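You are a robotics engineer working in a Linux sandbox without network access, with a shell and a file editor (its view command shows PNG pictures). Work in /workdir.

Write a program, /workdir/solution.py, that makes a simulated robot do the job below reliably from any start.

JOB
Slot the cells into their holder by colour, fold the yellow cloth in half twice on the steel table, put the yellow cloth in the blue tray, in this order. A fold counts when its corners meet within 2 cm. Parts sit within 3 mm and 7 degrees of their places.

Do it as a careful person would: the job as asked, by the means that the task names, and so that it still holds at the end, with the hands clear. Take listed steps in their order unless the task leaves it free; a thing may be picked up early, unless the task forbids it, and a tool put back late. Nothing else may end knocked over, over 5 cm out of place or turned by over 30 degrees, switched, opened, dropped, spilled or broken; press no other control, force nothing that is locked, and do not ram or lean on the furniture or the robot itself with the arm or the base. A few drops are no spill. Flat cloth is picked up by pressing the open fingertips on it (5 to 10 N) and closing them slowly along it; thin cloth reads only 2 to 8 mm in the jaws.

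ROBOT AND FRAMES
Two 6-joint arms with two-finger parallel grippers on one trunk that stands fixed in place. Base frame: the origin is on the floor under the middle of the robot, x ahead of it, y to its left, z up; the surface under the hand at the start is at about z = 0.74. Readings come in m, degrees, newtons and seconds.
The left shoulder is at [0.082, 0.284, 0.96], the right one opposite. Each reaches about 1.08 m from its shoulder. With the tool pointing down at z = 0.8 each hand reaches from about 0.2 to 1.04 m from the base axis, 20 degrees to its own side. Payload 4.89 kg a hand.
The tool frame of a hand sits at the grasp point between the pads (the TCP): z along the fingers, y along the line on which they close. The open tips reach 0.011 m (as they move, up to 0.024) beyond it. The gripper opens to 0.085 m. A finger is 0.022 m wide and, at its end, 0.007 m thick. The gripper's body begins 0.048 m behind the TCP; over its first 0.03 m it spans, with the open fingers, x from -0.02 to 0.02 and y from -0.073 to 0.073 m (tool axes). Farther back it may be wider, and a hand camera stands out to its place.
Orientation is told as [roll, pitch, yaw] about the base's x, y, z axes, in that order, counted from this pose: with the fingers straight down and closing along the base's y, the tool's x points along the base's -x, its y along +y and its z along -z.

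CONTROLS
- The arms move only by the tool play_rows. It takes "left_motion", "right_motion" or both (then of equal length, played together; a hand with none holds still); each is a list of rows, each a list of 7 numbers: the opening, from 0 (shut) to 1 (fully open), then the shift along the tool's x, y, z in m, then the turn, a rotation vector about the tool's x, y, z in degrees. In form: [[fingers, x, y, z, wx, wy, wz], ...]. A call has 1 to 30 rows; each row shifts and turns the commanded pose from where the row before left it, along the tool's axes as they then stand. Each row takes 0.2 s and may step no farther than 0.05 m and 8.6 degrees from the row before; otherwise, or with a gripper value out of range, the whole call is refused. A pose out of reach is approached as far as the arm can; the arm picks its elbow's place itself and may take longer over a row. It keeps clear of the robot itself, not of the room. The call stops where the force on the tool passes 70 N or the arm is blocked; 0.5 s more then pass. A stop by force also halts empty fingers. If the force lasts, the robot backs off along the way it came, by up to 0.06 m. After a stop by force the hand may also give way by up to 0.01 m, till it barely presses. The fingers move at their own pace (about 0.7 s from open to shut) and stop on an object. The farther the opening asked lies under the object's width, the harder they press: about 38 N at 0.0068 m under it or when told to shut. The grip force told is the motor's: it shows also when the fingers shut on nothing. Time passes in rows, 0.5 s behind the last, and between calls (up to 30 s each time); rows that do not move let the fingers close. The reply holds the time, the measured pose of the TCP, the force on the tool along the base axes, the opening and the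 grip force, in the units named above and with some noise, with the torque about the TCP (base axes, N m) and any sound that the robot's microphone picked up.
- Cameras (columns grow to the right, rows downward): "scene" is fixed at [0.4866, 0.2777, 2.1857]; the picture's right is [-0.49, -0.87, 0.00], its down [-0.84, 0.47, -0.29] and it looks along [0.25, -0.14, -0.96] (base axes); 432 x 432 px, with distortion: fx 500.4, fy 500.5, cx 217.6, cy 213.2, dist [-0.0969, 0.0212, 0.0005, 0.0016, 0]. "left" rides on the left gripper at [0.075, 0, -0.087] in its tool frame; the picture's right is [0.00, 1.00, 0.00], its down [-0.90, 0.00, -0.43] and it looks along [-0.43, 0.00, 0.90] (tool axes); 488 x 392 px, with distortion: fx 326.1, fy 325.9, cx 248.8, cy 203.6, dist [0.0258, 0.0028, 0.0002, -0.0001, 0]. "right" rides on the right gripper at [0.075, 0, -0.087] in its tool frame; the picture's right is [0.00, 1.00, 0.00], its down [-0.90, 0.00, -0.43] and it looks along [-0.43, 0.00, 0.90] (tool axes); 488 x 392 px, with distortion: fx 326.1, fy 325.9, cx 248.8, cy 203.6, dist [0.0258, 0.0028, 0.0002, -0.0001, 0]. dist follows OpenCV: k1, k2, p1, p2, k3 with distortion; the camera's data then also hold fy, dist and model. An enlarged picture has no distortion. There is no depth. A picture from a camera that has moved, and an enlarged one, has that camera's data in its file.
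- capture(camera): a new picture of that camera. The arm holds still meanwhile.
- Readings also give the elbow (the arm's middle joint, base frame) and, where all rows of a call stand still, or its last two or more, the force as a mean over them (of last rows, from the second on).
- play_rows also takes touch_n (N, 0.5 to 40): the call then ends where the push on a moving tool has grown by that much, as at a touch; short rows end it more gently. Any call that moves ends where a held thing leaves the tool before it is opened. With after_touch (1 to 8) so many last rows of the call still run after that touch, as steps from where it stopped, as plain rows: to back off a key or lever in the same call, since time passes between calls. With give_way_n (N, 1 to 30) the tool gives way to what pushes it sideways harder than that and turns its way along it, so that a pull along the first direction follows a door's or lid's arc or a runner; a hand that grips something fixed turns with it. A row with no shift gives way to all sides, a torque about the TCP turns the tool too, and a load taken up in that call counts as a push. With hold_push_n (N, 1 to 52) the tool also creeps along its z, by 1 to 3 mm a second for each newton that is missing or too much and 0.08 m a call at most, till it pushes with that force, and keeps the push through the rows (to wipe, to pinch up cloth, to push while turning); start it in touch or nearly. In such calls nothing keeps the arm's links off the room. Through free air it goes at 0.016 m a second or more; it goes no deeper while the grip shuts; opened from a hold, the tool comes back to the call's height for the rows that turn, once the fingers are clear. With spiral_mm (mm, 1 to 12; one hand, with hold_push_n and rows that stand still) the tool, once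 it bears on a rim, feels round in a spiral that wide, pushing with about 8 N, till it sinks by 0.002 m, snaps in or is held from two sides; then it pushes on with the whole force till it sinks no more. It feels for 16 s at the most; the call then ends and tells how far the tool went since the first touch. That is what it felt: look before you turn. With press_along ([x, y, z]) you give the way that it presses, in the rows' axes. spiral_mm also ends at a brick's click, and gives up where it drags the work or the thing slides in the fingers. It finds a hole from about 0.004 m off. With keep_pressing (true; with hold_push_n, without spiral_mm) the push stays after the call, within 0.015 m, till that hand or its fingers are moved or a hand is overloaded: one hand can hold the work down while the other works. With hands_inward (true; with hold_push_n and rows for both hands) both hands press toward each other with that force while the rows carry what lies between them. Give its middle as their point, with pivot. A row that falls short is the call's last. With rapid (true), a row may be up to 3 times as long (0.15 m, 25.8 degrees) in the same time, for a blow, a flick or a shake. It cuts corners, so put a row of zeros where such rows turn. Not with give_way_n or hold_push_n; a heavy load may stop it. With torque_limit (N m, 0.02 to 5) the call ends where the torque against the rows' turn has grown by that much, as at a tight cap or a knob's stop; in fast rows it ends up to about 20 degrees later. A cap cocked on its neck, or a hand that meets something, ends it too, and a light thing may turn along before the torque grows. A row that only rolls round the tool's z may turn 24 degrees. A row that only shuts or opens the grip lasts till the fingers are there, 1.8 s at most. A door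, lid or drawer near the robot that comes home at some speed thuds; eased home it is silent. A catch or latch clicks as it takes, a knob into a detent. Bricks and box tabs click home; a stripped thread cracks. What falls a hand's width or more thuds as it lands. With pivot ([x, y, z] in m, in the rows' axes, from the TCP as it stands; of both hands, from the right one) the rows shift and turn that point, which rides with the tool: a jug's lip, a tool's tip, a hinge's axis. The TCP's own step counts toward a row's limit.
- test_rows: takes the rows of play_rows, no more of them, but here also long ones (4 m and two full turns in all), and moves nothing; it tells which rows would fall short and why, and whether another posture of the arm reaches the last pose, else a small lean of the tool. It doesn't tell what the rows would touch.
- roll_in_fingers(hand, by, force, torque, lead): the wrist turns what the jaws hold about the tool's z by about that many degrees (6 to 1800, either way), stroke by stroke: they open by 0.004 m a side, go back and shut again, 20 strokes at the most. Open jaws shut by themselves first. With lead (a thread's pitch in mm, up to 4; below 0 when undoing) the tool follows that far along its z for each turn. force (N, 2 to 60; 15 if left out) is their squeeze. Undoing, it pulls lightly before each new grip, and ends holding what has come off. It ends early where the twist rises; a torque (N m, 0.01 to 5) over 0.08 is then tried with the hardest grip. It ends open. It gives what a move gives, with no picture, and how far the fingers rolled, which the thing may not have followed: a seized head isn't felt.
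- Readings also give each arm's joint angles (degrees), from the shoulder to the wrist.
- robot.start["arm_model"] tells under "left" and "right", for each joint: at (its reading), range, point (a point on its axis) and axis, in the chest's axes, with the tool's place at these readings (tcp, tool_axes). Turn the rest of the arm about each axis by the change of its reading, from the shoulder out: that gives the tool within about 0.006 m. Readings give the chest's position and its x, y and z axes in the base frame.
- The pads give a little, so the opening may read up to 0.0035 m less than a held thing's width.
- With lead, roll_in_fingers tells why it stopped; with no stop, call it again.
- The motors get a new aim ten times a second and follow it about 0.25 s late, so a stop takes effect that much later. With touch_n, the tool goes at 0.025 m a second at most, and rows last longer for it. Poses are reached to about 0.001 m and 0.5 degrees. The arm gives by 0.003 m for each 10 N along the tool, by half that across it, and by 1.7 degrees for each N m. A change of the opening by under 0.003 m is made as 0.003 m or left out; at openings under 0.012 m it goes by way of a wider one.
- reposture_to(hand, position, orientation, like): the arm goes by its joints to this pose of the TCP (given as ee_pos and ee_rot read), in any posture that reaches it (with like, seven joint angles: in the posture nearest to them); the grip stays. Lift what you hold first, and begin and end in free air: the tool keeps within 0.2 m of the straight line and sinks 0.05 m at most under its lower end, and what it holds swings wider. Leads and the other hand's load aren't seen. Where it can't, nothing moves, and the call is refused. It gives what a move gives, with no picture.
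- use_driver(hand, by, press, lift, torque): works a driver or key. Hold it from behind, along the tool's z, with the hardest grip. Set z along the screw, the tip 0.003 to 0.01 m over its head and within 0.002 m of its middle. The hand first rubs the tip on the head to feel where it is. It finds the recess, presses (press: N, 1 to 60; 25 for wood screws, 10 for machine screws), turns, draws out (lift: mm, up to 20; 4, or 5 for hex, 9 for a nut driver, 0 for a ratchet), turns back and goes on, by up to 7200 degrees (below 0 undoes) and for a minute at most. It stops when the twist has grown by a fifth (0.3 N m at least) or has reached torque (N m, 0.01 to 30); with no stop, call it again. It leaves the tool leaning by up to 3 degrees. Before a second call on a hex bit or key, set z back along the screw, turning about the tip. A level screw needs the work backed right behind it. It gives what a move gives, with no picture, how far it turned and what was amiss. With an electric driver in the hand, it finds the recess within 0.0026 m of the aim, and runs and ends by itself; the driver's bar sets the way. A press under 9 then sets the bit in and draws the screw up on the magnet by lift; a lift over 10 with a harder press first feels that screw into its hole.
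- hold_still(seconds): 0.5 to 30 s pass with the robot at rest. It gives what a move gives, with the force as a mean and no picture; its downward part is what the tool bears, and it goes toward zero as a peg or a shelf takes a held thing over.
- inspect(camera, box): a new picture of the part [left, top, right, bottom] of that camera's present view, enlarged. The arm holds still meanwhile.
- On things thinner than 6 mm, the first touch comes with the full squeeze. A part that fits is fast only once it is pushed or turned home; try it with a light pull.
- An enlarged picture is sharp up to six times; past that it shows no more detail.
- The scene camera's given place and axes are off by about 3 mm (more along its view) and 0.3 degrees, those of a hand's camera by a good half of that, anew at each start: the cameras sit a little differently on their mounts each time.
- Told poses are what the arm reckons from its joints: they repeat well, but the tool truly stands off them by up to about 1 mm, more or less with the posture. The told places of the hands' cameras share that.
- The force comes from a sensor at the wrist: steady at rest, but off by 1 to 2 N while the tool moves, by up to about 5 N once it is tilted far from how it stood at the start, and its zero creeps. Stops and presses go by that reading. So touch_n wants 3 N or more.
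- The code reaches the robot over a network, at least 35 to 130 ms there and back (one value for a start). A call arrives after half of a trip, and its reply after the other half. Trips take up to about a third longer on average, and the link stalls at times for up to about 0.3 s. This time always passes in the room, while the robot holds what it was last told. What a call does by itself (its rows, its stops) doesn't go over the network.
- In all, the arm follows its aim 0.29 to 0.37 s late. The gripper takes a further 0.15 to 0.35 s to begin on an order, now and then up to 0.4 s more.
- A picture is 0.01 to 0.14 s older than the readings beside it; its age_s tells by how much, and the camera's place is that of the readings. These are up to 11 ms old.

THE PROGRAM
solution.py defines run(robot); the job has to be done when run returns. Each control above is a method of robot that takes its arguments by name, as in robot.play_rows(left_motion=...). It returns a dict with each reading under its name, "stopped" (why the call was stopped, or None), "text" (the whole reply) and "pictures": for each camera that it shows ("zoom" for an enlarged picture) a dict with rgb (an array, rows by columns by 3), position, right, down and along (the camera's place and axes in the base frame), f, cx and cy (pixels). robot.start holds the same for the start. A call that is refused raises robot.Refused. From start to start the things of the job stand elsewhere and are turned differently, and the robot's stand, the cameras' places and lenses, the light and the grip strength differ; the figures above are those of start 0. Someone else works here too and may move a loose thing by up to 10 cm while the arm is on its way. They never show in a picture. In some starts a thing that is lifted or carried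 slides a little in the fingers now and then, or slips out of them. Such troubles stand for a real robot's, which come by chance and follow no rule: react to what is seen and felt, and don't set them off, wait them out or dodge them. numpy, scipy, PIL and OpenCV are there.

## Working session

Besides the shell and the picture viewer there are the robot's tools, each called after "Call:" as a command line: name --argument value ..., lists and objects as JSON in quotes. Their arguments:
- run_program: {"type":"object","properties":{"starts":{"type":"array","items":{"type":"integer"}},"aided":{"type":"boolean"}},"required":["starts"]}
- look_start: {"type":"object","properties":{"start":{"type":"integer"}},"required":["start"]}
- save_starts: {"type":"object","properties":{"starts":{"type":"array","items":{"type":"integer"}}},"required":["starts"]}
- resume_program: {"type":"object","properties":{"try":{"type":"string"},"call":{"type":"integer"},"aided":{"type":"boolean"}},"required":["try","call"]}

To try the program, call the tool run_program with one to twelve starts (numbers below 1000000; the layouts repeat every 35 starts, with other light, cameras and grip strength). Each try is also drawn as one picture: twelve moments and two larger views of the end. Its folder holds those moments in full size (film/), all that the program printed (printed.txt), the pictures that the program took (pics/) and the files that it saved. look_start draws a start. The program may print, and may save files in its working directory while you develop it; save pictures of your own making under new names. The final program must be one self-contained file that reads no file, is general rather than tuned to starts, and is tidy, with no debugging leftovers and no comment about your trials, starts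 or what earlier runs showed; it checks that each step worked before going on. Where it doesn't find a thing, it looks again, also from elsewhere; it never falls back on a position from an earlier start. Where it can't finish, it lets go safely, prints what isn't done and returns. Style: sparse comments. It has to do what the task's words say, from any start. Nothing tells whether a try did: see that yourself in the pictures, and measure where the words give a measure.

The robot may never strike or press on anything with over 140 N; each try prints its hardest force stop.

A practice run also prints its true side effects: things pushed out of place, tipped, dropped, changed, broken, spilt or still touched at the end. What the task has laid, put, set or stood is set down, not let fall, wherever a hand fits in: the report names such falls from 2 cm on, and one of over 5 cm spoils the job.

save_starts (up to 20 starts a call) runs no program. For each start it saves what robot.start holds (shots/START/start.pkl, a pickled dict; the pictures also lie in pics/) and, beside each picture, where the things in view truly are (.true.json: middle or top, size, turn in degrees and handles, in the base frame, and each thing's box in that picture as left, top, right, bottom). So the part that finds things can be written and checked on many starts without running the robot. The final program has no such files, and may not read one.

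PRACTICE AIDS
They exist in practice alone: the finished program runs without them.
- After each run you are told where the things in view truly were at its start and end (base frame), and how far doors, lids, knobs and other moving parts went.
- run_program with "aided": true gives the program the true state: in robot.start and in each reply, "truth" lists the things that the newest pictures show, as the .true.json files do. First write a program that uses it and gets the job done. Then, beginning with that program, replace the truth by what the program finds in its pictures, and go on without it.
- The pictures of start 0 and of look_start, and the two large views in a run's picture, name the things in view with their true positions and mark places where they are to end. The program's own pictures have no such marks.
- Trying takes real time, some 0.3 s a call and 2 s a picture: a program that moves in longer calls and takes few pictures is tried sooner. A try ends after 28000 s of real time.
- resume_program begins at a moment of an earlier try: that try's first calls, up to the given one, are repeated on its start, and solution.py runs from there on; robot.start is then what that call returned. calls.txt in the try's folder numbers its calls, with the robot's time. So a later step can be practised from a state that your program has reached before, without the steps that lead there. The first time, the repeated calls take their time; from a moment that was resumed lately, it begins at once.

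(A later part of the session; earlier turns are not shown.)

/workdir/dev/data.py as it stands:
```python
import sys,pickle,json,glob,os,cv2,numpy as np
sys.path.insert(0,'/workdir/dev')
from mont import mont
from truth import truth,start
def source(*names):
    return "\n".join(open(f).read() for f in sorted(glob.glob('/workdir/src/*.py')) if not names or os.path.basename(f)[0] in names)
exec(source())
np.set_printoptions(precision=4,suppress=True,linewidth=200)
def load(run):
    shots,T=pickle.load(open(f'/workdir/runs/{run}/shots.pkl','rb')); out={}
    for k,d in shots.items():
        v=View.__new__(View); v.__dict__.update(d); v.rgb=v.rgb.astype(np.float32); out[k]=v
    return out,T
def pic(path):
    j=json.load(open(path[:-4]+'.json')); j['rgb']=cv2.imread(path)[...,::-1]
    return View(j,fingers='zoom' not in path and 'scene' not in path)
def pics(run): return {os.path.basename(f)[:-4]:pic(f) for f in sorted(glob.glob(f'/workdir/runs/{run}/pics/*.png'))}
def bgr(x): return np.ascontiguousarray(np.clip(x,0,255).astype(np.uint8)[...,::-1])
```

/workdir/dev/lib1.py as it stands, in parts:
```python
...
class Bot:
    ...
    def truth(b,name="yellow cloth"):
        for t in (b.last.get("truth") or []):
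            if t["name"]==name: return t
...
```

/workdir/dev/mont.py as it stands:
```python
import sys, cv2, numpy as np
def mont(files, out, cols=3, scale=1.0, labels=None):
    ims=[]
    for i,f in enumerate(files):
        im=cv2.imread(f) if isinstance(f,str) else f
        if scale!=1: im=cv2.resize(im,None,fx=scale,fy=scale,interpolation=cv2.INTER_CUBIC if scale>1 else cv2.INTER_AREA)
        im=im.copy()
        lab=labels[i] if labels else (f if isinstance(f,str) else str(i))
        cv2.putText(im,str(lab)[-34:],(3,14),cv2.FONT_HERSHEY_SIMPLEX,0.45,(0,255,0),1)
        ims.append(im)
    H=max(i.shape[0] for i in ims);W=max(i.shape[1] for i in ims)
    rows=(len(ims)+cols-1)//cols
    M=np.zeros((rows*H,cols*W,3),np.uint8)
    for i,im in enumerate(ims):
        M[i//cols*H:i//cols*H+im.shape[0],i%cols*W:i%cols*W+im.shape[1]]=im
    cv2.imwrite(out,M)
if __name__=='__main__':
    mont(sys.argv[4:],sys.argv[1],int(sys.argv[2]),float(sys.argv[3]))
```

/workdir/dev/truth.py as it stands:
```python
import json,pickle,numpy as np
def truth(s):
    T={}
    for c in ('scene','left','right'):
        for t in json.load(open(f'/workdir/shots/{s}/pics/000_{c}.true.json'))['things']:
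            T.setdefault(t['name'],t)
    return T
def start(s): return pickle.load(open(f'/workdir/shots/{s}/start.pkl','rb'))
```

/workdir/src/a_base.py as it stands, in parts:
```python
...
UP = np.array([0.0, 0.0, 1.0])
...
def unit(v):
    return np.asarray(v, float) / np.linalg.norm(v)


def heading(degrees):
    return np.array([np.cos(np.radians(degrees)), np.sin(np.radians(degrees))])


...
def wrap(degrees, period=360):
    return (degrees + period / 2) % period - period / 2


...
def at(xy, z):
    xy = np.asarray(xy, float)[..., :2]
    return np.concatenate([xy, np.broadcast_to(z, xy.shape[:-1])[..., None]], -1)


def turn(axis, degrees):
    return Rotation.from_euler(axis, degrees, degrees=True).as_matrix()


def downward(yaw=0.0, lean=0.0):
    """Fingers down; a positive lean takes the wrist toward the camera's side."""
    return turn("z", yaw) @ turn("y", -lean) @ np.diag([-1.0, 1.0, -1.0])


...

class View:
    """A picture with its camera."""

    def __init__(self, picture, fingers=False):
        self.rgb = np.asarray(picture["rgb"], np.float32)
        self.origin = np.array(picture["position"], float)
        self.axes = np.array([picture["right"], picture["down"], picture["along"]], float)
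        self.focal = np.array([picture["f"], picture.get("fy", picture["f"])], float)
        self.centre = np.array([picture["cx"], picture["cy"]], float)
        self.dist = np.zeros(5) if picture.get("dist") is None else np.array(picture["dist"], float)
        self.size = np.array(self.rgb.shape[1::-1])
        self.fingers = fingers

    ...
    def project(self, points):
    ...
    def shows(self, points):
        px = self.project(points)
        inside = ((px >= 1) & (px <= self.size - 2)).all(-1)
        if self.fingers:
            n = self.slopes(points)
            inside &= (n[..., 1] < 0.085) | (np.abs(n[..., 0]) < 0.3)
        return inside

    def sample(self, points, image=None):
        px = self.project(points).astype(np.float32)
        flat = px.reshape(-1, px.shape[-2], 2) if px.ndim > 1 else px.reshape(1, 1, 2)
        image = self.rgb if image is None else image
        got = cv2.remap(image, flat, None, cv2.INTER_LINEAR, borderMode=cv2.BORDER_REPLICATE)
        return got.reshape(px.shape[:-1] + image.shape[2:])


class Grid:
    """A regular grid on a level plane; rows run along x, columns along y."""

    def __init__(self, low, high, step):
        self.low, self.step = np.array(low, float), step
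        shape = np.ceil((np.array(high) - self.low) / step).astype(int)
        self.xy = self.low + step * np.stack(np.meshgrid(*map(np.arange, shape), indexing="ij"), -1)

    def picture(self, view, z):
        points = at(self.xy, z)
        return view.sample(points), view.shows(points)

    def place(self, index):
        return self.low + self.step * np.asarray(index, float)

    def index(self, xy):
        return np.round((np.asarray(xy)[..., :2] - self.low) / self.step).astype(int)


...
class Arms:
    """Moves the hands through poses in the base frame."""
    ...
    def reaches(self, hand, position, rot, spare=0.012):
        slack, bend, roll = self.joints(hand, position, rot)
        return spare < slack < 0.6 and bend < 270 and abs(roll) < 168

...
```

```bash
cd /workdir; python3 - <<'E'
import re
s=open('src/a_base.py').read()
old=s[s.index("    def sample(self, points, image=None):"):s.index("class Grid:")]
new='''    def sample(self, points):
        return read(self.tones, self.project(points))

    def scale(self, point):
        """Pixels to the metre at the point."""
        return self.focal[0] / np.linalg.norm(point - self.origin)


'''
s=s.replace(old,new)
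s=s.replace('''        self.rgb = np.asarray(picture["rgb"], np.float32)
''','''        self.tones = np.log(np.asarray(picture["rgb"], np.float32) + 6) @ TONES
''').replace("self.size = np.array(self.rgb.shape[1::-1])","self.size = np.array(self.tones.shape[1::-1])")
s=s.replace('''class View:
    """A picture with its camera."""
''','''# Columns: brightness, red over green, yellow over blue; all of logarithms.
TONES = np.array([[1 / 3, 1, 0.5], [1 / 3, -1, 0.5], [1 / 3, 0, -1]], np.float32)


def read(image, pixels):
    flat = np.asarray(pixels, np.float32).reshape(-1, 2)
    padded = np.pad(flat, ((0, -len(flat) % 512), (0, 0))).reshape(-1, 512, 2)
    got = cv2.remap(image, padded, None, cv2.INTER_LINEAR, borderMode=cv2.BORDER_REPLICATE)
    return got.reshape(-1, *image.shape[2:])[:len(flat)].reshape(np.shape(pixels)[:-1] + image.shape[2:])


class View:
    """A picture with its camera."""
''')
open('src/a_base.py','w').write(s)
d=open('dev/data.py').read()
d=d.replace("v.rgb=v.rgb.astype(np.float32); out[k]=v","v.rgb=v.rgb.astype(np.float32); v.tones=np.log(v.rgb+6)@TONES; out[k]=v")
d=d.replace("    return View(j,fingers='zoom' not in path and 'scene' not in path)","    v=View(j,fingers='zoom' not in path and 'scene' not in path); v.rgb=j['rgb'].astype(np.float32); return v")
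d+='''
def untone(t): return bgr(np.exp(np.nan_to_num(t)@np.linalg.inv(TONES))-6)
def draw(im,v,ends,col=(0,255,0),k=1):
    for a,b in v.project(ends).reshape(-1,2,2): cv2.line(im,tuple(np.round((a*k+(k-1)/2)*16).astype(int)),tuple(np.round((b*k+(k-1)/2)*16).astype(int)),col,1,cv2.LINE_AA,4)
    return im
'''
open('dev/data.py','w').write(d)
E
cat > src/b_sight.py <<'E'


# ---------------------------------------------------------------- fitting shapes to pictures

def contrast(view, ends, blur):
    """The step in tone across each of the segments; blur is in pixels."""
    image = cv2.GaussianBlur(view.tones, (0, 0), blur)
    px = view.project(ends).astype(np.float32)
    start, run = px[..., :1, :], px[..., 1:, :] - px[..., :1, :]
    normal = run[..., ::-1] * np.float32([-blur, blur]) / (np.linalg.norm(run, axis=-1, keepdims=True) + 1e-6)
    spots = start + np.linspace(0.15, 0.85, 6, dtype=np.float32)[:, None] * run
    steps = read(image, spots + normal) - read(image, spots - normal)
    halves = steps[..., :3, :].mean(-2), steps[..., 3:, :].mean(-2)
    agreed = np.sqrt(np.maximum((halves[0] * halves[1]) @ np.float32([1, 0.5, 0.3]), 0))
    return np.log1p(agreed / 0.03)


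def search(score, start, spans, first=9, blur=0.0012, finest=0.0002):
    """The best parameters on grids that shrink along with the blur (m) handed to score."""
    best, spans, count = np.array(start, float), np.array(spans, float), np.broadcast_to(first, len(start))
    for _ in range(6):
        axes = [np.linspace(-s, s, n) if s else [0.0] for s, n in zip(spans, count)]
        trials = best + np.array(list(itertools.product(*axes)))
        values = score(trials, max(blur, finest))
        best = trials[np.argmax(values)]
        spans, count, blur = spans * 2.2 / (count - 1), np.full(len(best), 5), blur * 0.55
    return best, float(values.max())


def ring(length, width):
    """The sides of a level rectangle about the origin."""
    corners = at(np.array([[-1, -1], [1, -1], [1, 1], [-1, 1]]) * [length / 2, width / 2], 0.0)
    return np.stack([corners, np.roll(corners, -1, 0)], 1)


def placed(shape, origins, rots):
    return np.einsum("nij,...j->n...i", rots, shape) + origins.reshape(len(rots), *[1] * (shape.ndim - 1), 3)


def fit_level(view, shape, xy, z, yaw, reach, swing, **options):
    """Fits segments that lie on a level plane; gives their place, turn and score."""
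    scale = view.scale(at(xy, z))

    def score(trials, blur):
        ends = placed(shape, at(trials[:, :2], z), turn("z", trials[:, 2:]))
        return (contrast(view, ends, max(0.8, blur * scale)) * view.shows(ends).all(-1)).mean(-1)

    best, value = search(score, [*xy[:2], yaw], [reach, reach, swing], **options)
    return best[:2], best[2], value


def is_cloth(t):
    return (t[..., 2] > 0.6) & (np.abs(t[..., 1] - 0.14 * t[..., 2]) < 0.16)


def is_wood(t):
    return (np.abs(t[..., 2] - 0.65) < 0.33) & (np.abs(t[..., 1] - 0.5 * t[..., 2]) < 0.11)


def is_blue(t):
    return (t[..., 2] < -0.3) & (t[..., 1] < -0.1)


def disc(radius):
    size = 2 * int(round(radius)) + 1
    return cv2.getStructuringElement(cv2.MORPH_ELLIPSE, (size, size))


def vote(views, grid, z, test):
    """Where most of the views that show a spot of the plane pass the test there."""
    tally = 0
    for view in views:
        tones, shown = grid.picture(view, z)
        tally = tally + shown * (2 * test(tones) - 1)
    return tally > 0


def outlines(mask, grid, closing=0.004, opening=0.003):
    """The outlines of the mask's patches in the base frame, the largest first."""
    mask = cv2.morphologyEx(mask.astype(np.uint8), cv2.MORPH_CLOSE, disc(closing / grid.step))
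    mask = cv2.morphologyEx(mask, cv2.MORPH_OPEN, disc(opening / grid.step))
    found = cv2.findContours(mask, cv2.RETR_EXTERNAL, cv2.CHAIN_APPROX_NONE)[0]
    return [grid.place(c[:, 0, ::-1]).astype(np.float32) for c in sorted(found, key=cv2.contourArea, reverse=True)]


def bounds(outline):
    """The middle of the smallest rectangle round the points, its sizes along x and y, and its turn."""
    middle, size, angle = cv2.minAreaRect(np.float32(outline))
    yaw = wrap(angle, 90)
    return np.array(middle), np.array(size if round((angle - yaw) / 90) % 2 == 0 else size[::-1]), yaw


# ---------------------------------------------------------------- the table and what stands on it

ROOM = Grid((0.35, -0.85), (1.25, 0.85), 0.002)
HOLDER = np.array([0.096, 0.208, 0.026])
HOLES = at([(x, 0.0403 * k) for x in (0.0265, -0.0157) for k in (2, 1, 0, -1, -2)], 0.0)
TAGS = HOLES - [0.0145, 0, 0]
SLOTS = np.concatenate([ring(0.014, 0.014)[None] + HOLES[:, None, None],
                        ring(0.010, 0.022)[None] + TAGS[:, None, None]], 1)


def find_edge(views, top, limit):
    """The x of the table's front edge, which lies nearer than the limit."""
    total = count = 0
    for view in views:
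        tones, shown = ROOM.picture(view, top)
        shown = ndimage.binary_erosion(shown, iterations=4)
        total = total + shown * np.clip(ndimage.gaussian_filter1d(tones[..., 0], 1.5, 0, order=1), -0.03, 0.03)
        count = count + shown
    x = ROOM.xy[:, 0, 0]
    return float(x[np.argmax(np.abs((total / np.maximum(count, 1)).sum(1)) * (x < limit))])


def find_tray(views, top):
    for outline in outlines(vote(views, ROOM, top + 0.02, is_blue), ROOM, opening=0.012):
        middle, size, yaw = bounds(outline)
        if size.min() > 0.18 and size.max() < 0.3:
            return middle, yaw
    return None


def find_holder(views, top):
    """Wooden patches of the holder's size, the nearest first."""
    found = [bounds(o) for o in outlines(vote(views, ROOM, top + HOLDER[2], is_wood), ROOM, 0.012, 0.012)]
    found = [(middle, yaw) for middle, size, yaw in found if np.abs(size - HOLDER[:2]).max() < 0.04]
    return sorted(found, key=lambda f: f[0][0])


def table_tone(view):
    tones = view.tones[::3, ::3].reshape(-1, 3)
    grey = tones[np.abs(tones[:, 1:]).max(1) < 0.2]
    return np.median(grey if len(grey) else tones, 0)


# ---------------------------------------------------------------- cells

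# A cell's frame sits in the middle of its cap's top; the label faces -x.
CELL, CAP, TALL = 0.012, 0.0115, 0.048
SIDES = at([heading(180 + 90 * k) for k in range(4)], 0.0).round()


def box(upper, lower):
    """The edges of a stretch of the cell, and the normals of the two faces at each."""
    edges, normals = [], []
    for side, after in zip(SIDES, np.roll(SIDES, -1, 0)):
        a, b = (side - after) * CELL / 2, (side + after) * CELL / 2
        edges += [(a - upper * UP, b - upper * UP), (b - upper * UP, b - lower * UP), (a - lower * UP, b - lower * UP)]
        normals += [(side, UP), (side, after), (side, -UP)]
    return np.array(edges), np.array(normals)


CAP_BOX, GLASS_BOX = box(0, CAP), box(CAP, TALL)


def box_score(view, shape, origins, rots, blur):
    ends, normals = placed(shape[0], origins, rots), placed(shape[1], 0 * origins, rots)
    sight = view.origin - ends[:, :, :1]
    facing = (normals * sight).sum(-1).max(-1) / np.linalg.norm(sight[:, :, 0], axis=-1)
    weight = np.clip(facing * 8, 0, 1) * view.shows(ends).all(-1)
    steps = contrast(view, ends, max(0.7, blur * view.scale(origins[0])))
    return (steps * weight).sum(-1) / np.maximum(weight.sum(-1), 5)


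def cap_tone(view, origin, rot):
    spots = at(list(itertools.product((-0.0025, 0, 0.0025), repeat=2)), 0.0)
    return np.median(view.sample(origin + spots @ rot.T), 0)


def unlike(a, b):
    return float(np.linalg.norm((np.asarray(a) - b) * [0.6, 1, 0.7]))


def fit_cap(views, origin, yaw, reach, swing, **options):
    """Fits a cap whose top is level and at the origin's height."""
    def score(trials, blur):
        origins, rots = at(trials[:, :2], origin[2]), turn("z", trials[:, 2:])
        return np.mean([box_score(v, CAP_BOX, origins, rots, blur) for v in views], 0)

    best, value = search(score, [*origin[:2], yaw], [reach, reach, swing], **options)
    return at(best, origin[2]), best[2], value


def cap_spots(views, grid, z):
    """Places on the plane where the views agree on a square of a cap's size, the clearest first."""
    half, span = CELL / 2 / grid.step, np.arange(-12, 13.0)
    total, count = 0, 0
    for view in views:
        tones, shown = grid.picture(view, z)
        shown = ndimage.binary_erosion(shown, iterations=8)
        answers = []
        for yaw in range(0, 90, 15):
            sides = []
            for normal in map(heading, yaw + 90 * np.arange(4)):
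                out = span[:, None] * normal[0] + span * normal[1] - half
                along = span[:, None] * normal[1] - span * normal[0]
                kernel = out * np.exp(-out ** 2 / 2 - (along / (0.75 * half)) ** 4)
                kernel = np.where(kernel > 0, kernel / kernel[kernel > 0].sum(), kernel / -kernel[kernel < 0].sum())
                step = cv2.filter2D(tones, -1, kernel.astype(np.float32))
                sides.append(np.log1p(np.sqrt(step ** 2 @ np.float32([1, 0.5, 0.3])) / 0.03))
            answers.append(shown * (np.mean(sides, 0) + np.min(sides, 0)) / 2)
        total, count = total + np.array(answers), count + shown
    total = total / (count + 0.4)
    best = total.max(0)
    peaks = np.argwhere((best == ndimage.maximum_filter(best, int(3 * half))) & (best > 0.45))
    return [(at(grid.place(p), z), 15.0 * total[:, p[0], p[1]].argmax(), best[tuple(p)])
            for p in sorted(peaks, key=lambda p: -best[tuple(p)])]


def lettering(view, origin, rot):
    """For each side of the cell, how much dark print shows where a label would be; nan if unseen."""
    marks = np.full(4, np.nan)
    u, z = np.meshgrid(np.linspace(-0.005, 0.005, 50), np.linspace(-0.0155, -0.021, 28))
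    for k, side in enumerate(SIDES):
        points = origin + (side * CELL / 2 + u[..., None] * np.cross(UP, side) + z[..., None] * UP) @ rot.T
        if rot @ side @ unit(view.origin - points[14, 25]) > 0.22 and view.shows(points).all():
            patch = cv2.GaussianBlur(view.sample(points)[..., 0], (0, 0), 0.8)
            marks[k] = cv2.morphologyEx(patch, cv2.MORPH_BLACKHAT, np.ones((1, 11), np.uint8))[4:-4].mean()
    return marks
E
cat > /tmp/v.py <<'E'
exec(open('/workdir/dev/data.py').read())
import time
for s in (3,12,20,27,33,0,2,4,6,18,19,26):
    T=truth(s)
    if s in (3,12,20,27,33): V,T=load(f'018_start{s}'); O=[v for k,v in V.items() if k.startswith('over')]
    else: O=list(pics(f'018_start{s}').values())[3:9]; V=None
    t=time.time()
    tr=find_tray(O,0.74); H=find_holder(O,0.74); e=find_edge(O,0.74,tr[0][0]-0.13)
    Tt=np.array(T['blue tray']['centre'][:2]); E=Tt[0]-0.22; Ht=Tt+[0.07,0.65]
    print(s,'tray',(tr[0]-Tt).round(4),round(tr[1],1),'holder',[((h-Ht).round(3),round(y,1)) for h,y in H],'edge',round(e-E,4),round(time.time()-t,1),end=' ')
    if V: 
        xy,yaw,val=fit_level(V['holder'],SLOTS.reshape(-1,2,3),H[0][0],0.766,H[0][1],0.014,6,first=(15,15,5),blur=0.002); print((xy-Ht).round(4),round(yaw,2),round(val,2),round(time.time()-t,1),end='')
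    print()
E
python3 /tmp/v.py
```

```text
3 tray [-0.004  0.002] 0.0 holder [(array([-0.009,  0.001]), 0.0), (array([ 0.163, -0.11 ]), -30.7), (array([0.192, 0.099]), -29.5)] edge -0.004 2.6 [-0.0002  0.0018] -0.15 2.52 2.9
12 tray [-0.     0.001] 0.0 holder [(array([-0.006,  0.   ]), 0.0), (array([ 0.173, -0.217]), -1.6)] edge -0.0 2.4 [-0.0004 -0.0007] 0.22 2.42 2.7
20 tray [-0.002  0.001] 0.0 holder [(array([-0.011,  0.002]), 0.0)] edge -0.004 2.7 [0.     0.0008] 0.0 2.72 3.0
27 tray [-0.003  0.003] 0.0 holder [(array([-0.007,  0.   ]), 0.0), (array([0.172, 0.035]), -21.6), (array([ 0.204, -0.164]), 10.3)] edge -0.004 2.3 [-0.0024 -0.0006] 0.15 2.66 2.5
33 tray [-0.006 -0.004] 0.0 holder [(array([-0.009,  0.001]), 0.0)] edge -0.006 2.8 [-0.0011  0.002 ] -0.27 2.85 3.1
0 tray [-0.003 -0.004] 0.0 holder [(array([-0.009, -0.   ]), 0.0)] edge -0.004 3.3 
2 tray [-0.005  0.003] 0.0 holder [(array([-0.013,  0.001]), 0.0)] edge -0.006 4.6 
4 tray [-0.007  0.   ] 0.0 holder [(array([-0.009, -0.   ]), 0.0)] edge -0.006 4.6 Traceback (most recent call last):
  File "/tmp/v.py", line 9, in <module>
    Tt=np.array(T['blue tray']['centre'][:2]); E=Tt[0]-0.22; Ht=Tt+[0.07,0.65]
                ~^^^^^^^^^^^^^
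KeyError: 'blue tray'
```

```bash
cd /workdir; python3 - <<'E'
s=open('src/b_sight.py').read()
s=s.replace('''    found = [(middle, yaw) for middle, size, yaw in found if np.abs(size - HOLDER[:2]).max() < 0.04]
''','''    found = [(middle + heading(yaw) * (size[0] - HOLDER[0]) / 2, yaw)
             for middle, size, yaw in found if np.abs(size - HOLDER[:2]).max() < 0.04]
''')
open('src/b_sight.py','w').write(s)
E
cat > /tmp/v.py <<'E'
exec(open('/workdir/dev/data.py').read())
import time
names='red orange yellow green blue purple pink white grey black'.split()
for s in (3,12,20,27,33):
    V,T=load(f'018_start{s}'); S=[v for k,v in V.items() if k.startswith('survey')]
    H=np.array(T['wooden cell holder']['centre'][:2]); E=H[0]-0.29
    t=time.time()
    g=Grid((E-0.01,H[1]-0.4),(E+0.36,H[1]+0.4),0.001)
    sp=cap_spots(S,g,0.788); t1=time.time()-t
    C=np.array([T[n+' reference cell']['centre'][:2] for n in names])
    out=[]
    for p,yaw,val in sp:
        d=np.linalg.norm(C-p[:2],axis=1); 
        if (np.abs(p[:2]-H)<[0.055,0.11]).all(): continue
        vs=[v for v in S if v.shows(p)]
        q,y,sc=fit_cap(vs,p,yaw,0.002,15,first=5)
        n=names[d.argmin()] if d.min()<0.006 else '-%d,%d'%tuple((p[:2]-[E,H[1]])*100)
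        if len(out)<17 or d.min()<0.006: out.append(f'{n}:{val:.2f}/{sc:.2f}/{len(vs)}'+(f'[{np.linalg.norm(q[:2]-C[d.argmin()])*1e3:.1f},{wrap(y-T[n+" reference cell"]["yaw"],90):.0f}]' if n in names else ''))
    print(s,len(sp),round(t1,1),round(time.time()-t,1),' '.join(out))
E
python3 /tmp/v.py
```

```text
3 144 16.7 35.6 red:2.29/2.35/4[2.1,3] yellow:2.20/2.15/3[2.1,3] white:2.18/1.81/6[2.4,3] green:2.11/2.09/2[1.4,-1] grey:2.10/1.49/4[2.3,-4] pink:2.08/1.91/3[1.4,1] orange:2.07/2.11/2[2.1,5] purple:1.99/1.88/3[1.6,-2] blue:1.96/2.02/2[1.9,3] black:1.95/2.23/2[1.4,-6] -31,-35:1.56/1.18/2 -19,-33:1.50/1.18/2 -29,-32:1.43/0.97/3 -31,-32:1.30/1.19/3 -24,-32:1.20/1.04/2 -22,-29:1.20/0.87/3 -17,-31:1.20/0.72/3
12 197 12.5 26.3 yellow:2.35/2.25/3[1.3,-0] white:2.32/2.12/4[1.0,-3] pink:2.30/1.81/5[0.5,-2] red:2.28/2.47/3[0.8,-3] black:2.27/2.43/3[1.4,-4] orange:2.26/2.21/3[0.9,-0] green:2.24/2.16/3[0.8,-4] blue:2.08/2.13/3[0.4,-2] purple:1.91/1.76/4[1.2,-4] -25,-34:1.80/1.37/2 grey:1.76/1.38/4[0.7,-2] -20,-29:1.60/1.13/3 -16,-33:1.41/1.23/3 -18,-33:1.36/0.93/2 -17,-30:1.35/1.05/2 -15,-30:1.34/0.88/3 -21,-35:1.32/1.21/2
20 143 11.1 20.2 yellow:2.50/2.25/4[0.7,-2] white:2.48/2.01/5[1.2,1] orange:2.35/2.04/4[0.5,-1] red:2.28/2.44/3[1.5,-2] pink:2.16/1.83/3[1.1,-3] blue:2.09/2.11/3[0.6,4] green:2.06/2.13/2[1.5,0] black:1.96/2.16/3[0.6,0] grey:1.81/1.59/2[0.6,-2] purple:1.78/1.81/2[0.8,-7] -22,-27:1.71/1.36/3 -16,-30:1.69/1.19/3 -18,-27:1.49/1.18/3 -26,-30:1.39/0.96/3 -13,-27:1.28/0.76/4 -15,-27:1.19/0.81/4 -18,-24:1.16/0.92/3
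27 130 12.2 22.6 pink:2.38/1.91/5[2.0,-4] orange:2.35/2.12/3[2.6,3] red:2.34/2.33/3[1.8,2] white:2.29/1.96/3[2.4,-2] green:2.24/2.13/3[2.1,3] yellow:2.22/2.24/3[1.8,-2] blue:2.19/2.08/4[2.6,5] grey:1.97/1.54/3[2.8,-3] purple:1.95/1.87/3[2.4,3] black:1.91/2.15/3[1.9,2] -22,-31:1.75/1.27/3 -24,-28:1.60/1.36/3 -26,-29:1.57/1.21/3 -28,-29:1.54/1.43/3 -31,-30:1.30/1.05/3 -18,-29:1.30/0.80/3 -33,-31:1.27/0.91/3
33 121 11.0 17.8 green:2.45/2.33/3[2.7,3] red:2.36/2.55/4[1.9,0] yellow:2.34/2.23/4[2.5,3] pink:2.31/1.99/3[2.3,0] white:2.24/2.29/2[2.3,0] orange:2.20/2.12/3[2.2,-2] black:2.16/2.47/4[2.4,-1] blue:2.15/2.12/3[1.8,5] purple:1.98/1.94/3[2.0,-3] grey:1.98/1.54/3[2.0,6] -18,-33:1.88/1.44/2 -17,-35:1.84/1.47/2 -28,-35:1.49/1.32/2 -27,-31:1.38/1.01/3 -24,-32:1.29/1.06/2 -24,-28:1.28/0.88/3 -28,-32:1.26/1.03/2
```

```bash
cd /workdir; python3 - <<'E'
s=open('src/b_sight.py').read()
old=s[s.index("def table_tone"):s.index("# ---------------------------------------------------------------- cells")]
s=s.replace(old,'''def table_tone(view, point):
    """The tone of the bare table round the point."""
    around = at(Grid(point[:2] - 0.07, point[:2] + 0.07, 0.004).xy, point[2])
    tones = view.sample(around)[view.shows(around)]
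    grey = tones[np.abs(tones[:, 1:]).max(1) < 0.2]
    return np.median(grey, 0) if len(grey) else np.array([4.5, 0.0, 0.0])


''')
s=s.replace("half, span = CELL / 2 / grid.step, np.arange(-12, 13.0)","half, span = CELL / 2 / grid.step, np.arange(-8, 9.0)").replace("binary_erosion(shown, iterations=8)","binary_erosion(shown, iterations=6)").replace("np.exp(-out ** 2 / 2 -","np.exp(-out ** 2 / 1.2 -").replace("(best > 0.45)","(best > 0.9)")
open('src/b_sight.py','w').write(s)
E
cat > /tmp/v.py <<'E'
exec(open('/workdir/dev/data.py').read())
import time
names='red orange yellow green blue purple pink white grey black'.split()
ims=[];labs=[]
rng=np.random.default_rng(0)
for s in (3,12,20,27,33):
    V,T=load(f'018_start{s}'); S=[v for k,v in V.items() if k.startswith('survey')]
    H=np.array(T['wooden cell holder']['centre'][:2]); E=H[0]-0.29
    t=time.time()
    g=Grid((E-0.01,H[1]-0.4),(E+0.36,H[1]+0.4),0.0015)
    sp=cap_spots(S,g,0.788); t1=time.time()-t
    C=np.array([T[n+' reference cell']['centre'][:2] for n in names])
    out=[]
    for p,yaw,val in sp:
        d=np.linalg.norm(C-p[:2],axis=1); 
        if (np.abs(p[:2]-H)<[0.055,0.11]).all(): continue
        if len(out)<13 or d.min()<0.006: out.append((names[d.argmin()][:3] if d.min()<0.006 else '-')+f'{val:.2f}')
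    print(s,len(sp),round(t1,1),*out)
    for k,v in V.items():
        if k[:-1] in names:
            tt=T[k[:-1]+' reference cell']; p=at(tt['centre'],0.788); yaw=tt['yaw']+90
            t=time.time()
            q,y,sc=fit_cap([v],p+at(rng.uniform(-.004,.004,2),0),yaw+rng.uniform(-12,12),0.006,18,first=(11,11,7))
            m=lettering(v,q,turn('z',y))
            print('  ',k,((q-p)[:2]*1e3).round(1),round(y-yaw,1),round(sc,2),m.round(3),round(time.time()-t,2)) if s in (20,33) or sc<1.2 or (m[0]<0.08) or np.nanmax(m[1:])>0.03 else 0
            if k[:-1] in('grey','white'): ims.append(draw(bgr(v.rgb),v,placed(CAP_BOX[0],q[None],turn('z',y)[None]))[60:330,130:360]); labs.append(k)
mont(ims,'view/a.png',10,0.7,labs)
E
python3 /tmp/v.py
```

```text
3 81 7.3 red2.38 yel2.30 whi2.24 gre2.23 gre2.19 ora2.17 pin2.16 pur2.14 bla2.09 blu2.03 -1.64 -1.59 -1.53
   grey0 [1.4 1.4] 5.1 1.19 [0.149   nan   nan 0.01 ] 0.09
   black1 [-0.8  1. ] -1.3 2.34 [0.072 0.006   nan   nan] 0.09
12 94 7.5 pin2.45 whi2.43 ora2.36 yel2.35 gre2.32 bla2.31 red2.30 blu2.24 -1.93 pur1.91 gre1.88 -1.71 -1.56
   grey0 [-0.4 -0.7] 18.2 0.6 [  nan   nan 0.011   nan] 0.09
   grey1 [1.2 0.3] -8.3 0.72 [0.182   nan   nan 0.011] 0.09
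20 65 7.0 whi2.59 yel2.56 ora2.49 red2.40 blu2.24 pin2.18 gre2.12 bla1.95 -1.82 gre1.79 -1.79 pur1.78 -1.58
   white0 [0.4 1.1] 0.3 1.75 [0.157 0.01    nan   nan] 0.09
   white1 [1.7 0.6] -0.7 1.7 [0.188   nan   nan 0.011] 0.08
   grey0 [1.2 0.4] -0.8 1.15 [0.235   nan   nan 0.007] 0.09
   grey1 [-0.7  0.1] -0.8 1.33 [0.186 0.006   nan   nan] 0.08
   black0 [0.5 0.7] -1.6 2.12 [  nan 0.007 0.008   nan] 0.08
   black1 [ 1.6 -0.1] 1.4 2.34 [0.138 0.007   nan   nan] 0.08
   purple0 [0.9 1.4] -2.3 1.97 [0.18    nan   nan 0.008] 0.08
   purple1 [-0.6  0.7] -1.5 2.01 [0.17  0.013   nan   nan] 0.09
   orange0 [0.9 0.5] -1.7 2.12 [  nan   nan 0.016 0.007] 0.09
   orange1 [-1.   0.5] -1.4 2.28 [0.235   nan   nan 0.004] 0.09
27 67 6.8 pin2.47 red2.45 ora2.41 whi2.32 gre2.32 blu2.31 yel2.21 pur2.06 gre2.01 bla1.96 -1.83 -1.70 -1.68
   grey0 [-3.2  0.9] 38.6 0.73 [0.008   nan   nan   nan] 0.08
33 62 6.5 gre2.54 red2.39 pin2.34 whi2.32 ora2.27 bla2.24 yel2.23 blu2.17 pur2.00 -1.95 gre1.95 -1.90 -1.63
   white0 [-1.3  1.8] 0.8 1.89 [0.284   nan   nan 0.009] 0.08
   white1 [2.5 2.3] -0.9 1.79 [  nan   nan 0.004 0.011] 0.08
   grey0 [-1.   2.1] -0.8 1.36 [  nan   nan 0.004 0.004] 0.08
   grey1 [2.6 1.6] -0.5 1.56 [  nan 0.004 0.005   nan] 0.08
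   black0 [-1.6  1.1] -1.1 2.46 [0.21  0.005   nan   nan] 0.08
   black1 [1.7 1.3] 1.7 2.54 [0.257   nan   nan 0.005] 0.08
   purple0 [0.3 2.1] -1.6 2.03 [  nan 0.007 0.013   nan] 0.08
   purple1 [-2.1 -0.9] -2.0 2.05 [  nan   nan 0.006 0.014] 0.08
   orange0 [-1.6  1.2] -1.8 2.31 [0.353 0.005   nan   nan] 0.08
   orange1 [2.  1.7] 1.3 2.33 [0.382   nan   nan 0.005] 0.08
```

View /workdir/view/a.png

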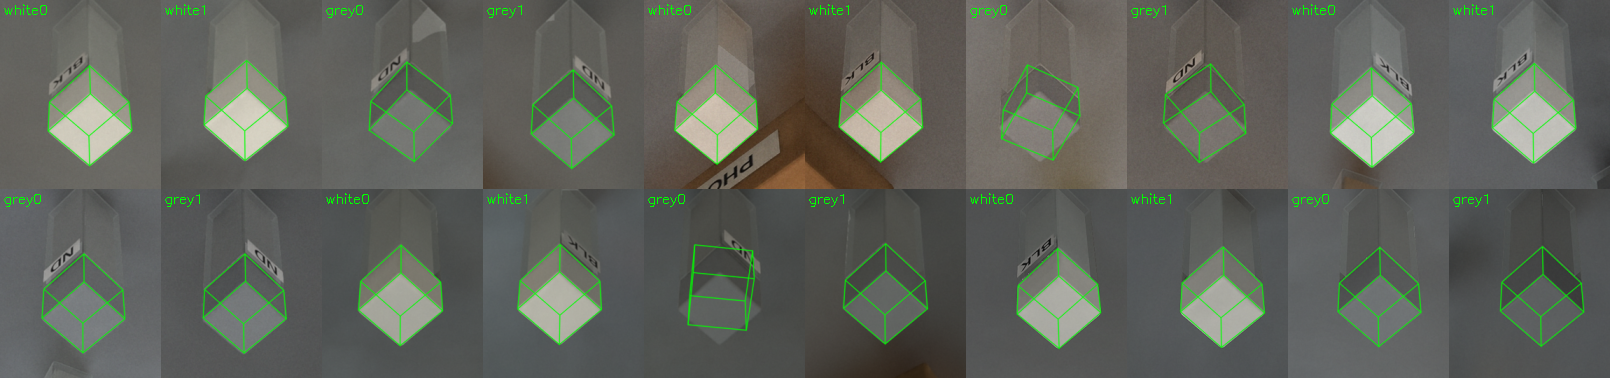

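```bash
cd /workdir; cat > /tmp/v.py <<'E'
exec(open('/workdir/dev/data.py').read())
import time
names='red orange yellow green blue purple pink white grey black'.split()
for s in (3,20,33):
    V,T=load(f'018_start{s}')
    for k,v in V.items():
        if k[:-1] in names and k[:-1] not in('grey',) and k[-1]=='0':
            tt=T[k[:-1]+' reference cell']; p=at(tt['centre'],0.788); yaw=tt['yaw']+90
            best=[]
            for c in (0.0115,0.012,0.0124,0.0128,0.0132):
              for h in (0.010,0.0107,0.0115,0.0122,0.013):
                CELL=c; CAP_BOX=box(0,h)
                q,y,sc=fit_cap([v],p,yaw,0.003,3,first=(9,9,3),blur=0.0006)
                best.append((round(sc,2),c,h,round(y-yaw,1)))
            print(s,k,[tuple(map(float,b)) for b in sorted(best)[::-1][:2]])
E
python3 /tmp/v.py
```

```text
3 white0 [(1.83, 0.012, 0.0115, -0.2), (1.81, 0.012, 0.013, -0.1)]
3 black0 [(2.33, 0.012, 0.0115, 1.1), (2.3, 0.012, 0.0122, 1.3)]
3 blue0 [(2.23, 0.012, 0.0115, -2.2), (2.19, 0.012, 0.0107, 1.3)]
3 green0 [(2.21, 0.012, 0.0115, 1.3), (2.2, 0.012, 0.0107, 1.3)]
20 white0 [(1.97, 0.0124, 0.0115, 0.6), (1.93, 0.0124, 0.0122, 0.5)]
20 black0 [(2.17, 0.012, 0.0122, -1.6), (2.12, 0.012, 0.0115, -1.2)]
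20 purple0 [(1.98, 0.0124, 0.0115, -2.3), (1.96, 0.012, 0.0122, 1.3)]
20 orange0 [(2.2, 0.0124, 0.0115, 1.6), (2.19, 0.012, 0.0122, 1.9)]
33 white0 [(1.95, 0.0124, 0.0115, -0.3), (1.93, 0.0124, 0.0107, 0.5)]
33 black0 [(2.5, 0.012, 0.0122, -1.2), (2.47, 0.012, 0.0115, -1.4)]
33 purple0 [(2.04, 0.012, 0.0115, -1.5), (2.02, 0.012, 0.0122, -1.4)]
33 orange0 [(2.31, 0.012, 0.0115, -2.1), (2.29, 0.012, 0.0122, -2.3)]
```

```bash
cd /workdir; python3 - <<'E'
s=open('src/b_sight.py').read()
s=s.replace("    return np.log1p(agreed / 0.03)\n\n\ndef search","    return agreed / (agreed + 0.06)\n\n\ndef search")
s=s.replace("first=9, blur=0.0012, finest=0.0002):","first=9, blur=0.0006, finest=0.00035):")
s=s.replace("spans * 2.2 / (count - 1), np.full(len(best), 5), blur * 0.55","spans * 2.6 / (count - 1), np.full(len(best), 5), blur * 0.7")
open('src/b_sight.py','w').write(s)
E
cat > /tmp/v.py <<'E'
exec(open('/workdir/dev/data.py').read())
import time
names='red orange yellow green blue purple pink white grey black'.split()
rng=np.random.default_rng(0)
R=[];neg=[]
for s in (3,12,20,27,33):
    V,T=load(f'018_start{s}')
    for k,v in V.items():
        if k[:-1] in names:
            tt=T[k[:-1]+' reference cell']; p=at(tt['centre'],0.788); yaw=tt['yaw']+90
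            t=time.time()
            q,y,sc=fit_cap([v],p+at(rng.uniform(-.004,.004,2),0),yaw+rng.uniform(-12,12),0.007,16,first=(21,21,5))
            m=lettering(v,q,turn('z',y)); R.append((y-yaw,sc))
            if k[:-1]=='grey' or abs(y-yaw)>2.5: print('  ',s,k,((q-p)[:2]*1e3).round(1),round(y-yaw,1),round(sc,2),m.round(3),round(time.time()-t,2),(cap_tone(v,q,np.eye(3))-table_tone(v,at(q,0.74))).round(2))
            neg.append(fit_cap([v],p+[0.0,0.0,0]+at(0.022*v.axes[0],0),yaw,0.007,16,first=(21,21,5))[2])
R=np.array(R); print(R[:,0].std(),np.sort(R[:,1]).round(2),np.sort(neg)[-10:].round(2))
E
python3 /tmp/v.py
```

```text
   3 grey0 [1.3 1.4] 3.2 0.59 [0.126   nan   nan 0.007] 0.11 [ 0.18 -0.01 -0.01]
   3 grey1 [-0.4  1.9] -2.0 0.59 [0.125 0.006   nan   nan] 0.11 [ 0.3  -0.02 -0.03]
   3 blue0 [1.2 1.5] -3.3 0.81 [  nan 0.005 0.006   nan] 0.11 [-0.3  -0.41 -1.08]
   3 blue1 [-0.3  1.2] -3.2 0.82 [  nan   nan 0.004 0.008] 0.11 [-0.13 -0.47 -1.16]
   3 green1 [-0.9  1.1] -2.7 0.82 [  nan   nan 0.005 0.005] 0.11 [-0.31 -1.03  0.06]
   12 grey0 [-0.4 -0.9] 1.1 0.58 [  nan   nan 0.01  0.007] 0.11 [ 0.13  0.   -0.01]
   12 grey1 [1.1 0.3] -1.3 0.54 [0.215   nan   nan 0.01 ] 0.11 [ 0.21 -0.01 -0.02]
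   12 black0 [ 0.1 -2.1] 2.7 0.81 [  nan 0.011 0.01    nan] 0.11 [-0.9   0.03  0.03]
   12 green1 [0.9 0.2] -2.6 0.83 [  nan 0.008 0.01    nan] 0.11 [-0.37 -1.    0.08]
   20 grey0 [1.  0.5] -2.0 0.51 [0.206   nan   nan 0.007] 0.11 [ 0.18 -0.01 -0.01]
   20 grey1 [-0.7  0.1] -1.3 0.6 [0.2   0.006   nan   nan] 0.11 [ 0.33 -0.01 -0.02]
   20 black0 [0.8 0.7] 2.6 0.78 [  nan 0.009 0.008   nan] 0.11 [-0.65 -0.02 -0.03]
   20 purple0 [0.9 1.5] -2.6 0.78 [0.178   nan   nan 0.006] 0.11 [-0.09  0.4  -0.54]
   20 purple1 [-0.6  0.7] -2.8 0.78 [0.167 0.014   nan   nan] 0.11 [ 0.06  0.45 -0.59]
   20 orange0 [0.8 0.3] 2.6 0.81 [  nan   nan 0.015 0.006] 0.11 [0.1  0.69 1.32]
   27 grey0 [-1.9  0.1] -1.6 0.54 [0.13  0.004   nan   nan] 0.12 [ 0.2  -0.   -0.01]
   27 grey1 [-1.1 -1.2] -2.0 0.62 [  nan 0.003 0.004   nan] 0.12 [ 0.33 -0.03 -0.04]
   27 blue0 [-1.5  0.7] 2.7 0.81 [  nan 0.008 0.004   nan] 0.12 [-0.28 -0.41 -1.09]
   27 blue1 [-0.8 -0.5] 3.1 0.81 [  nan   nan 0.006 0.003] 0.13 [-0.2  -0.43 -1.15]
   27 red0 [-0.5 -0.9] 2.9 0.84 [0.131   nan   nan 0.01 ] 0.12 [-0.38  1.29  0.76]
   27 red1 [-1.1  0.4] 2.5 0.84 [  nan   nan 0.009 0.005] 0.13 [-0.38  1.35  0.81]
   33 grey0 [-1.1  2.1] -1.0 0.58 [  nan   nan 0.004 0.004] 0.11 [ 0.14 -0.01 -0.01]
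   33 grey1 [2.6 1.6] 0.1 0.65 [  nan 0.004 0.005   nan] 0.11 [0.15 0.   0.  ]
   33 black0 [-1.4  1.2] -2.6 0.82 [0.211 0.005   nan   nan] 0.08 [-0.8  -0.   -0.01]
   33 purple0 [0.2 2.2] -3.2 0.78 [  nan 0.006 0.014   nan] 0.07 [-0.    0.39 -0.55]
   33 purple1 [-2.1 -0.9] -3.3 0.78 [  nan   nan 0.004 0.016] 0.07 [ 0.05  0.42 -0.59]
   33 orange1 [2.1 1.9] -3.5 0.83 [0.38    nan   nan 0.004] 0.07 [-0.18  0.75  1.44]
2.1507167326332075 [0.51 0.54 0.54 0.58 0.58 0.59 0.59 0.6  0.62 0.65 0.7  0.72 0.72 0.73 0.74 0.74 0.74 0.75 0.76 0.77 0.78 0.78 0.78 0.78 0.78 0.79 0.79 0.8  0.8  0.81 0.81 0.81 0.81 0.81 0.81 0.81 0.81 0.82 0.82
 0.82 0.82 0.82 0.83 0.83 0.83 0.83 0.83 0.84 0.84 0.84] [0.3  0.3  0.3  0.31 0.33 0.35 0.37 0.4  0.41 0.41]
```

```bash
cd /workdir; cat > /tmp/v.py <<'E'
exec(open('/workdir/dev/data.py').read())
import collections
class R: pass
cnt=collections.Counter(); leans=collections.Counter()
HULL=np.array([[0.1,y,z] for y in(-.03,.03) for z in(-.11,-.065)]+[[x,y,-0.05] for x in(-.03,.03) for y in (-.073,.073)]+[[x,y,-0.2] for x in(-.06,.06) for y in (-.06,.06)])
for s in range(35):
    r=R(); r.start=start(s); a=Arms(r); T=truth(s)
    if 'wooden cell holder' not in T: print('noholder',s); continue
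    H=np.array(T['wooden cell holder']['centre'])
    def ok(h,p,R,w=0.012):
        tcp=p-0.007*UP-R[:,2]*0.017
        for dz in (0,0.06):
            pts=tcp+dz*UP+HULL@R.T
            if not a.reaches(h,tcp+dz*UP,R) or (pts[:,0]>H[0]+0.06+0.33*(pts[:,2]-0.74)).any(): return False
        return True
    for i,n in enumerate('red orange yellow green blue purple pink white grey black'.split()):
        t=T.get(n+' reference cell')
        if not t: cnt['unseen']+=1; continue
        p=at(t['centre'],0.788); yaw=t['yaw']+90; hole=at(H[:2]+HOLES[i,:2],0.80)
        need=[l for l in range(0,36,5) if ok('left',hole,downward(0,l))]
        leans[need[0] if need else None]+=1
        if any(ok('left',p,downward(yaw,l)) for l in need): cnt['direct']+=1
        elif any(ok('left',p,downward(yaw+k,l)) for l in range(0,31,5) for k in(0,90,180,270)): cnt['stage']+=1
        elif any(ok('right',p,downward(yaw+k,l)) for l in range(0,31,5) for k in(0,90,180,270)): cnt['right']+=1
        else: cnt['none']+=1; print(s,n,p,yaw)
print(cnt,leans)
E
python3 /tmp/v.py
```

```text
noholder 0
noholder 2
noholder 4
noholder 6
noholder 13
noholder 16
noholder 20
noholder 22
noholder 24
noholder 25
noholder 33
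noholder 34
Counter({'direct': 207, 'stage': 21, 'unseen': 2}) Counter({0: 202, 5: 12, 10: 11, 15: 2, 20: 1})
```

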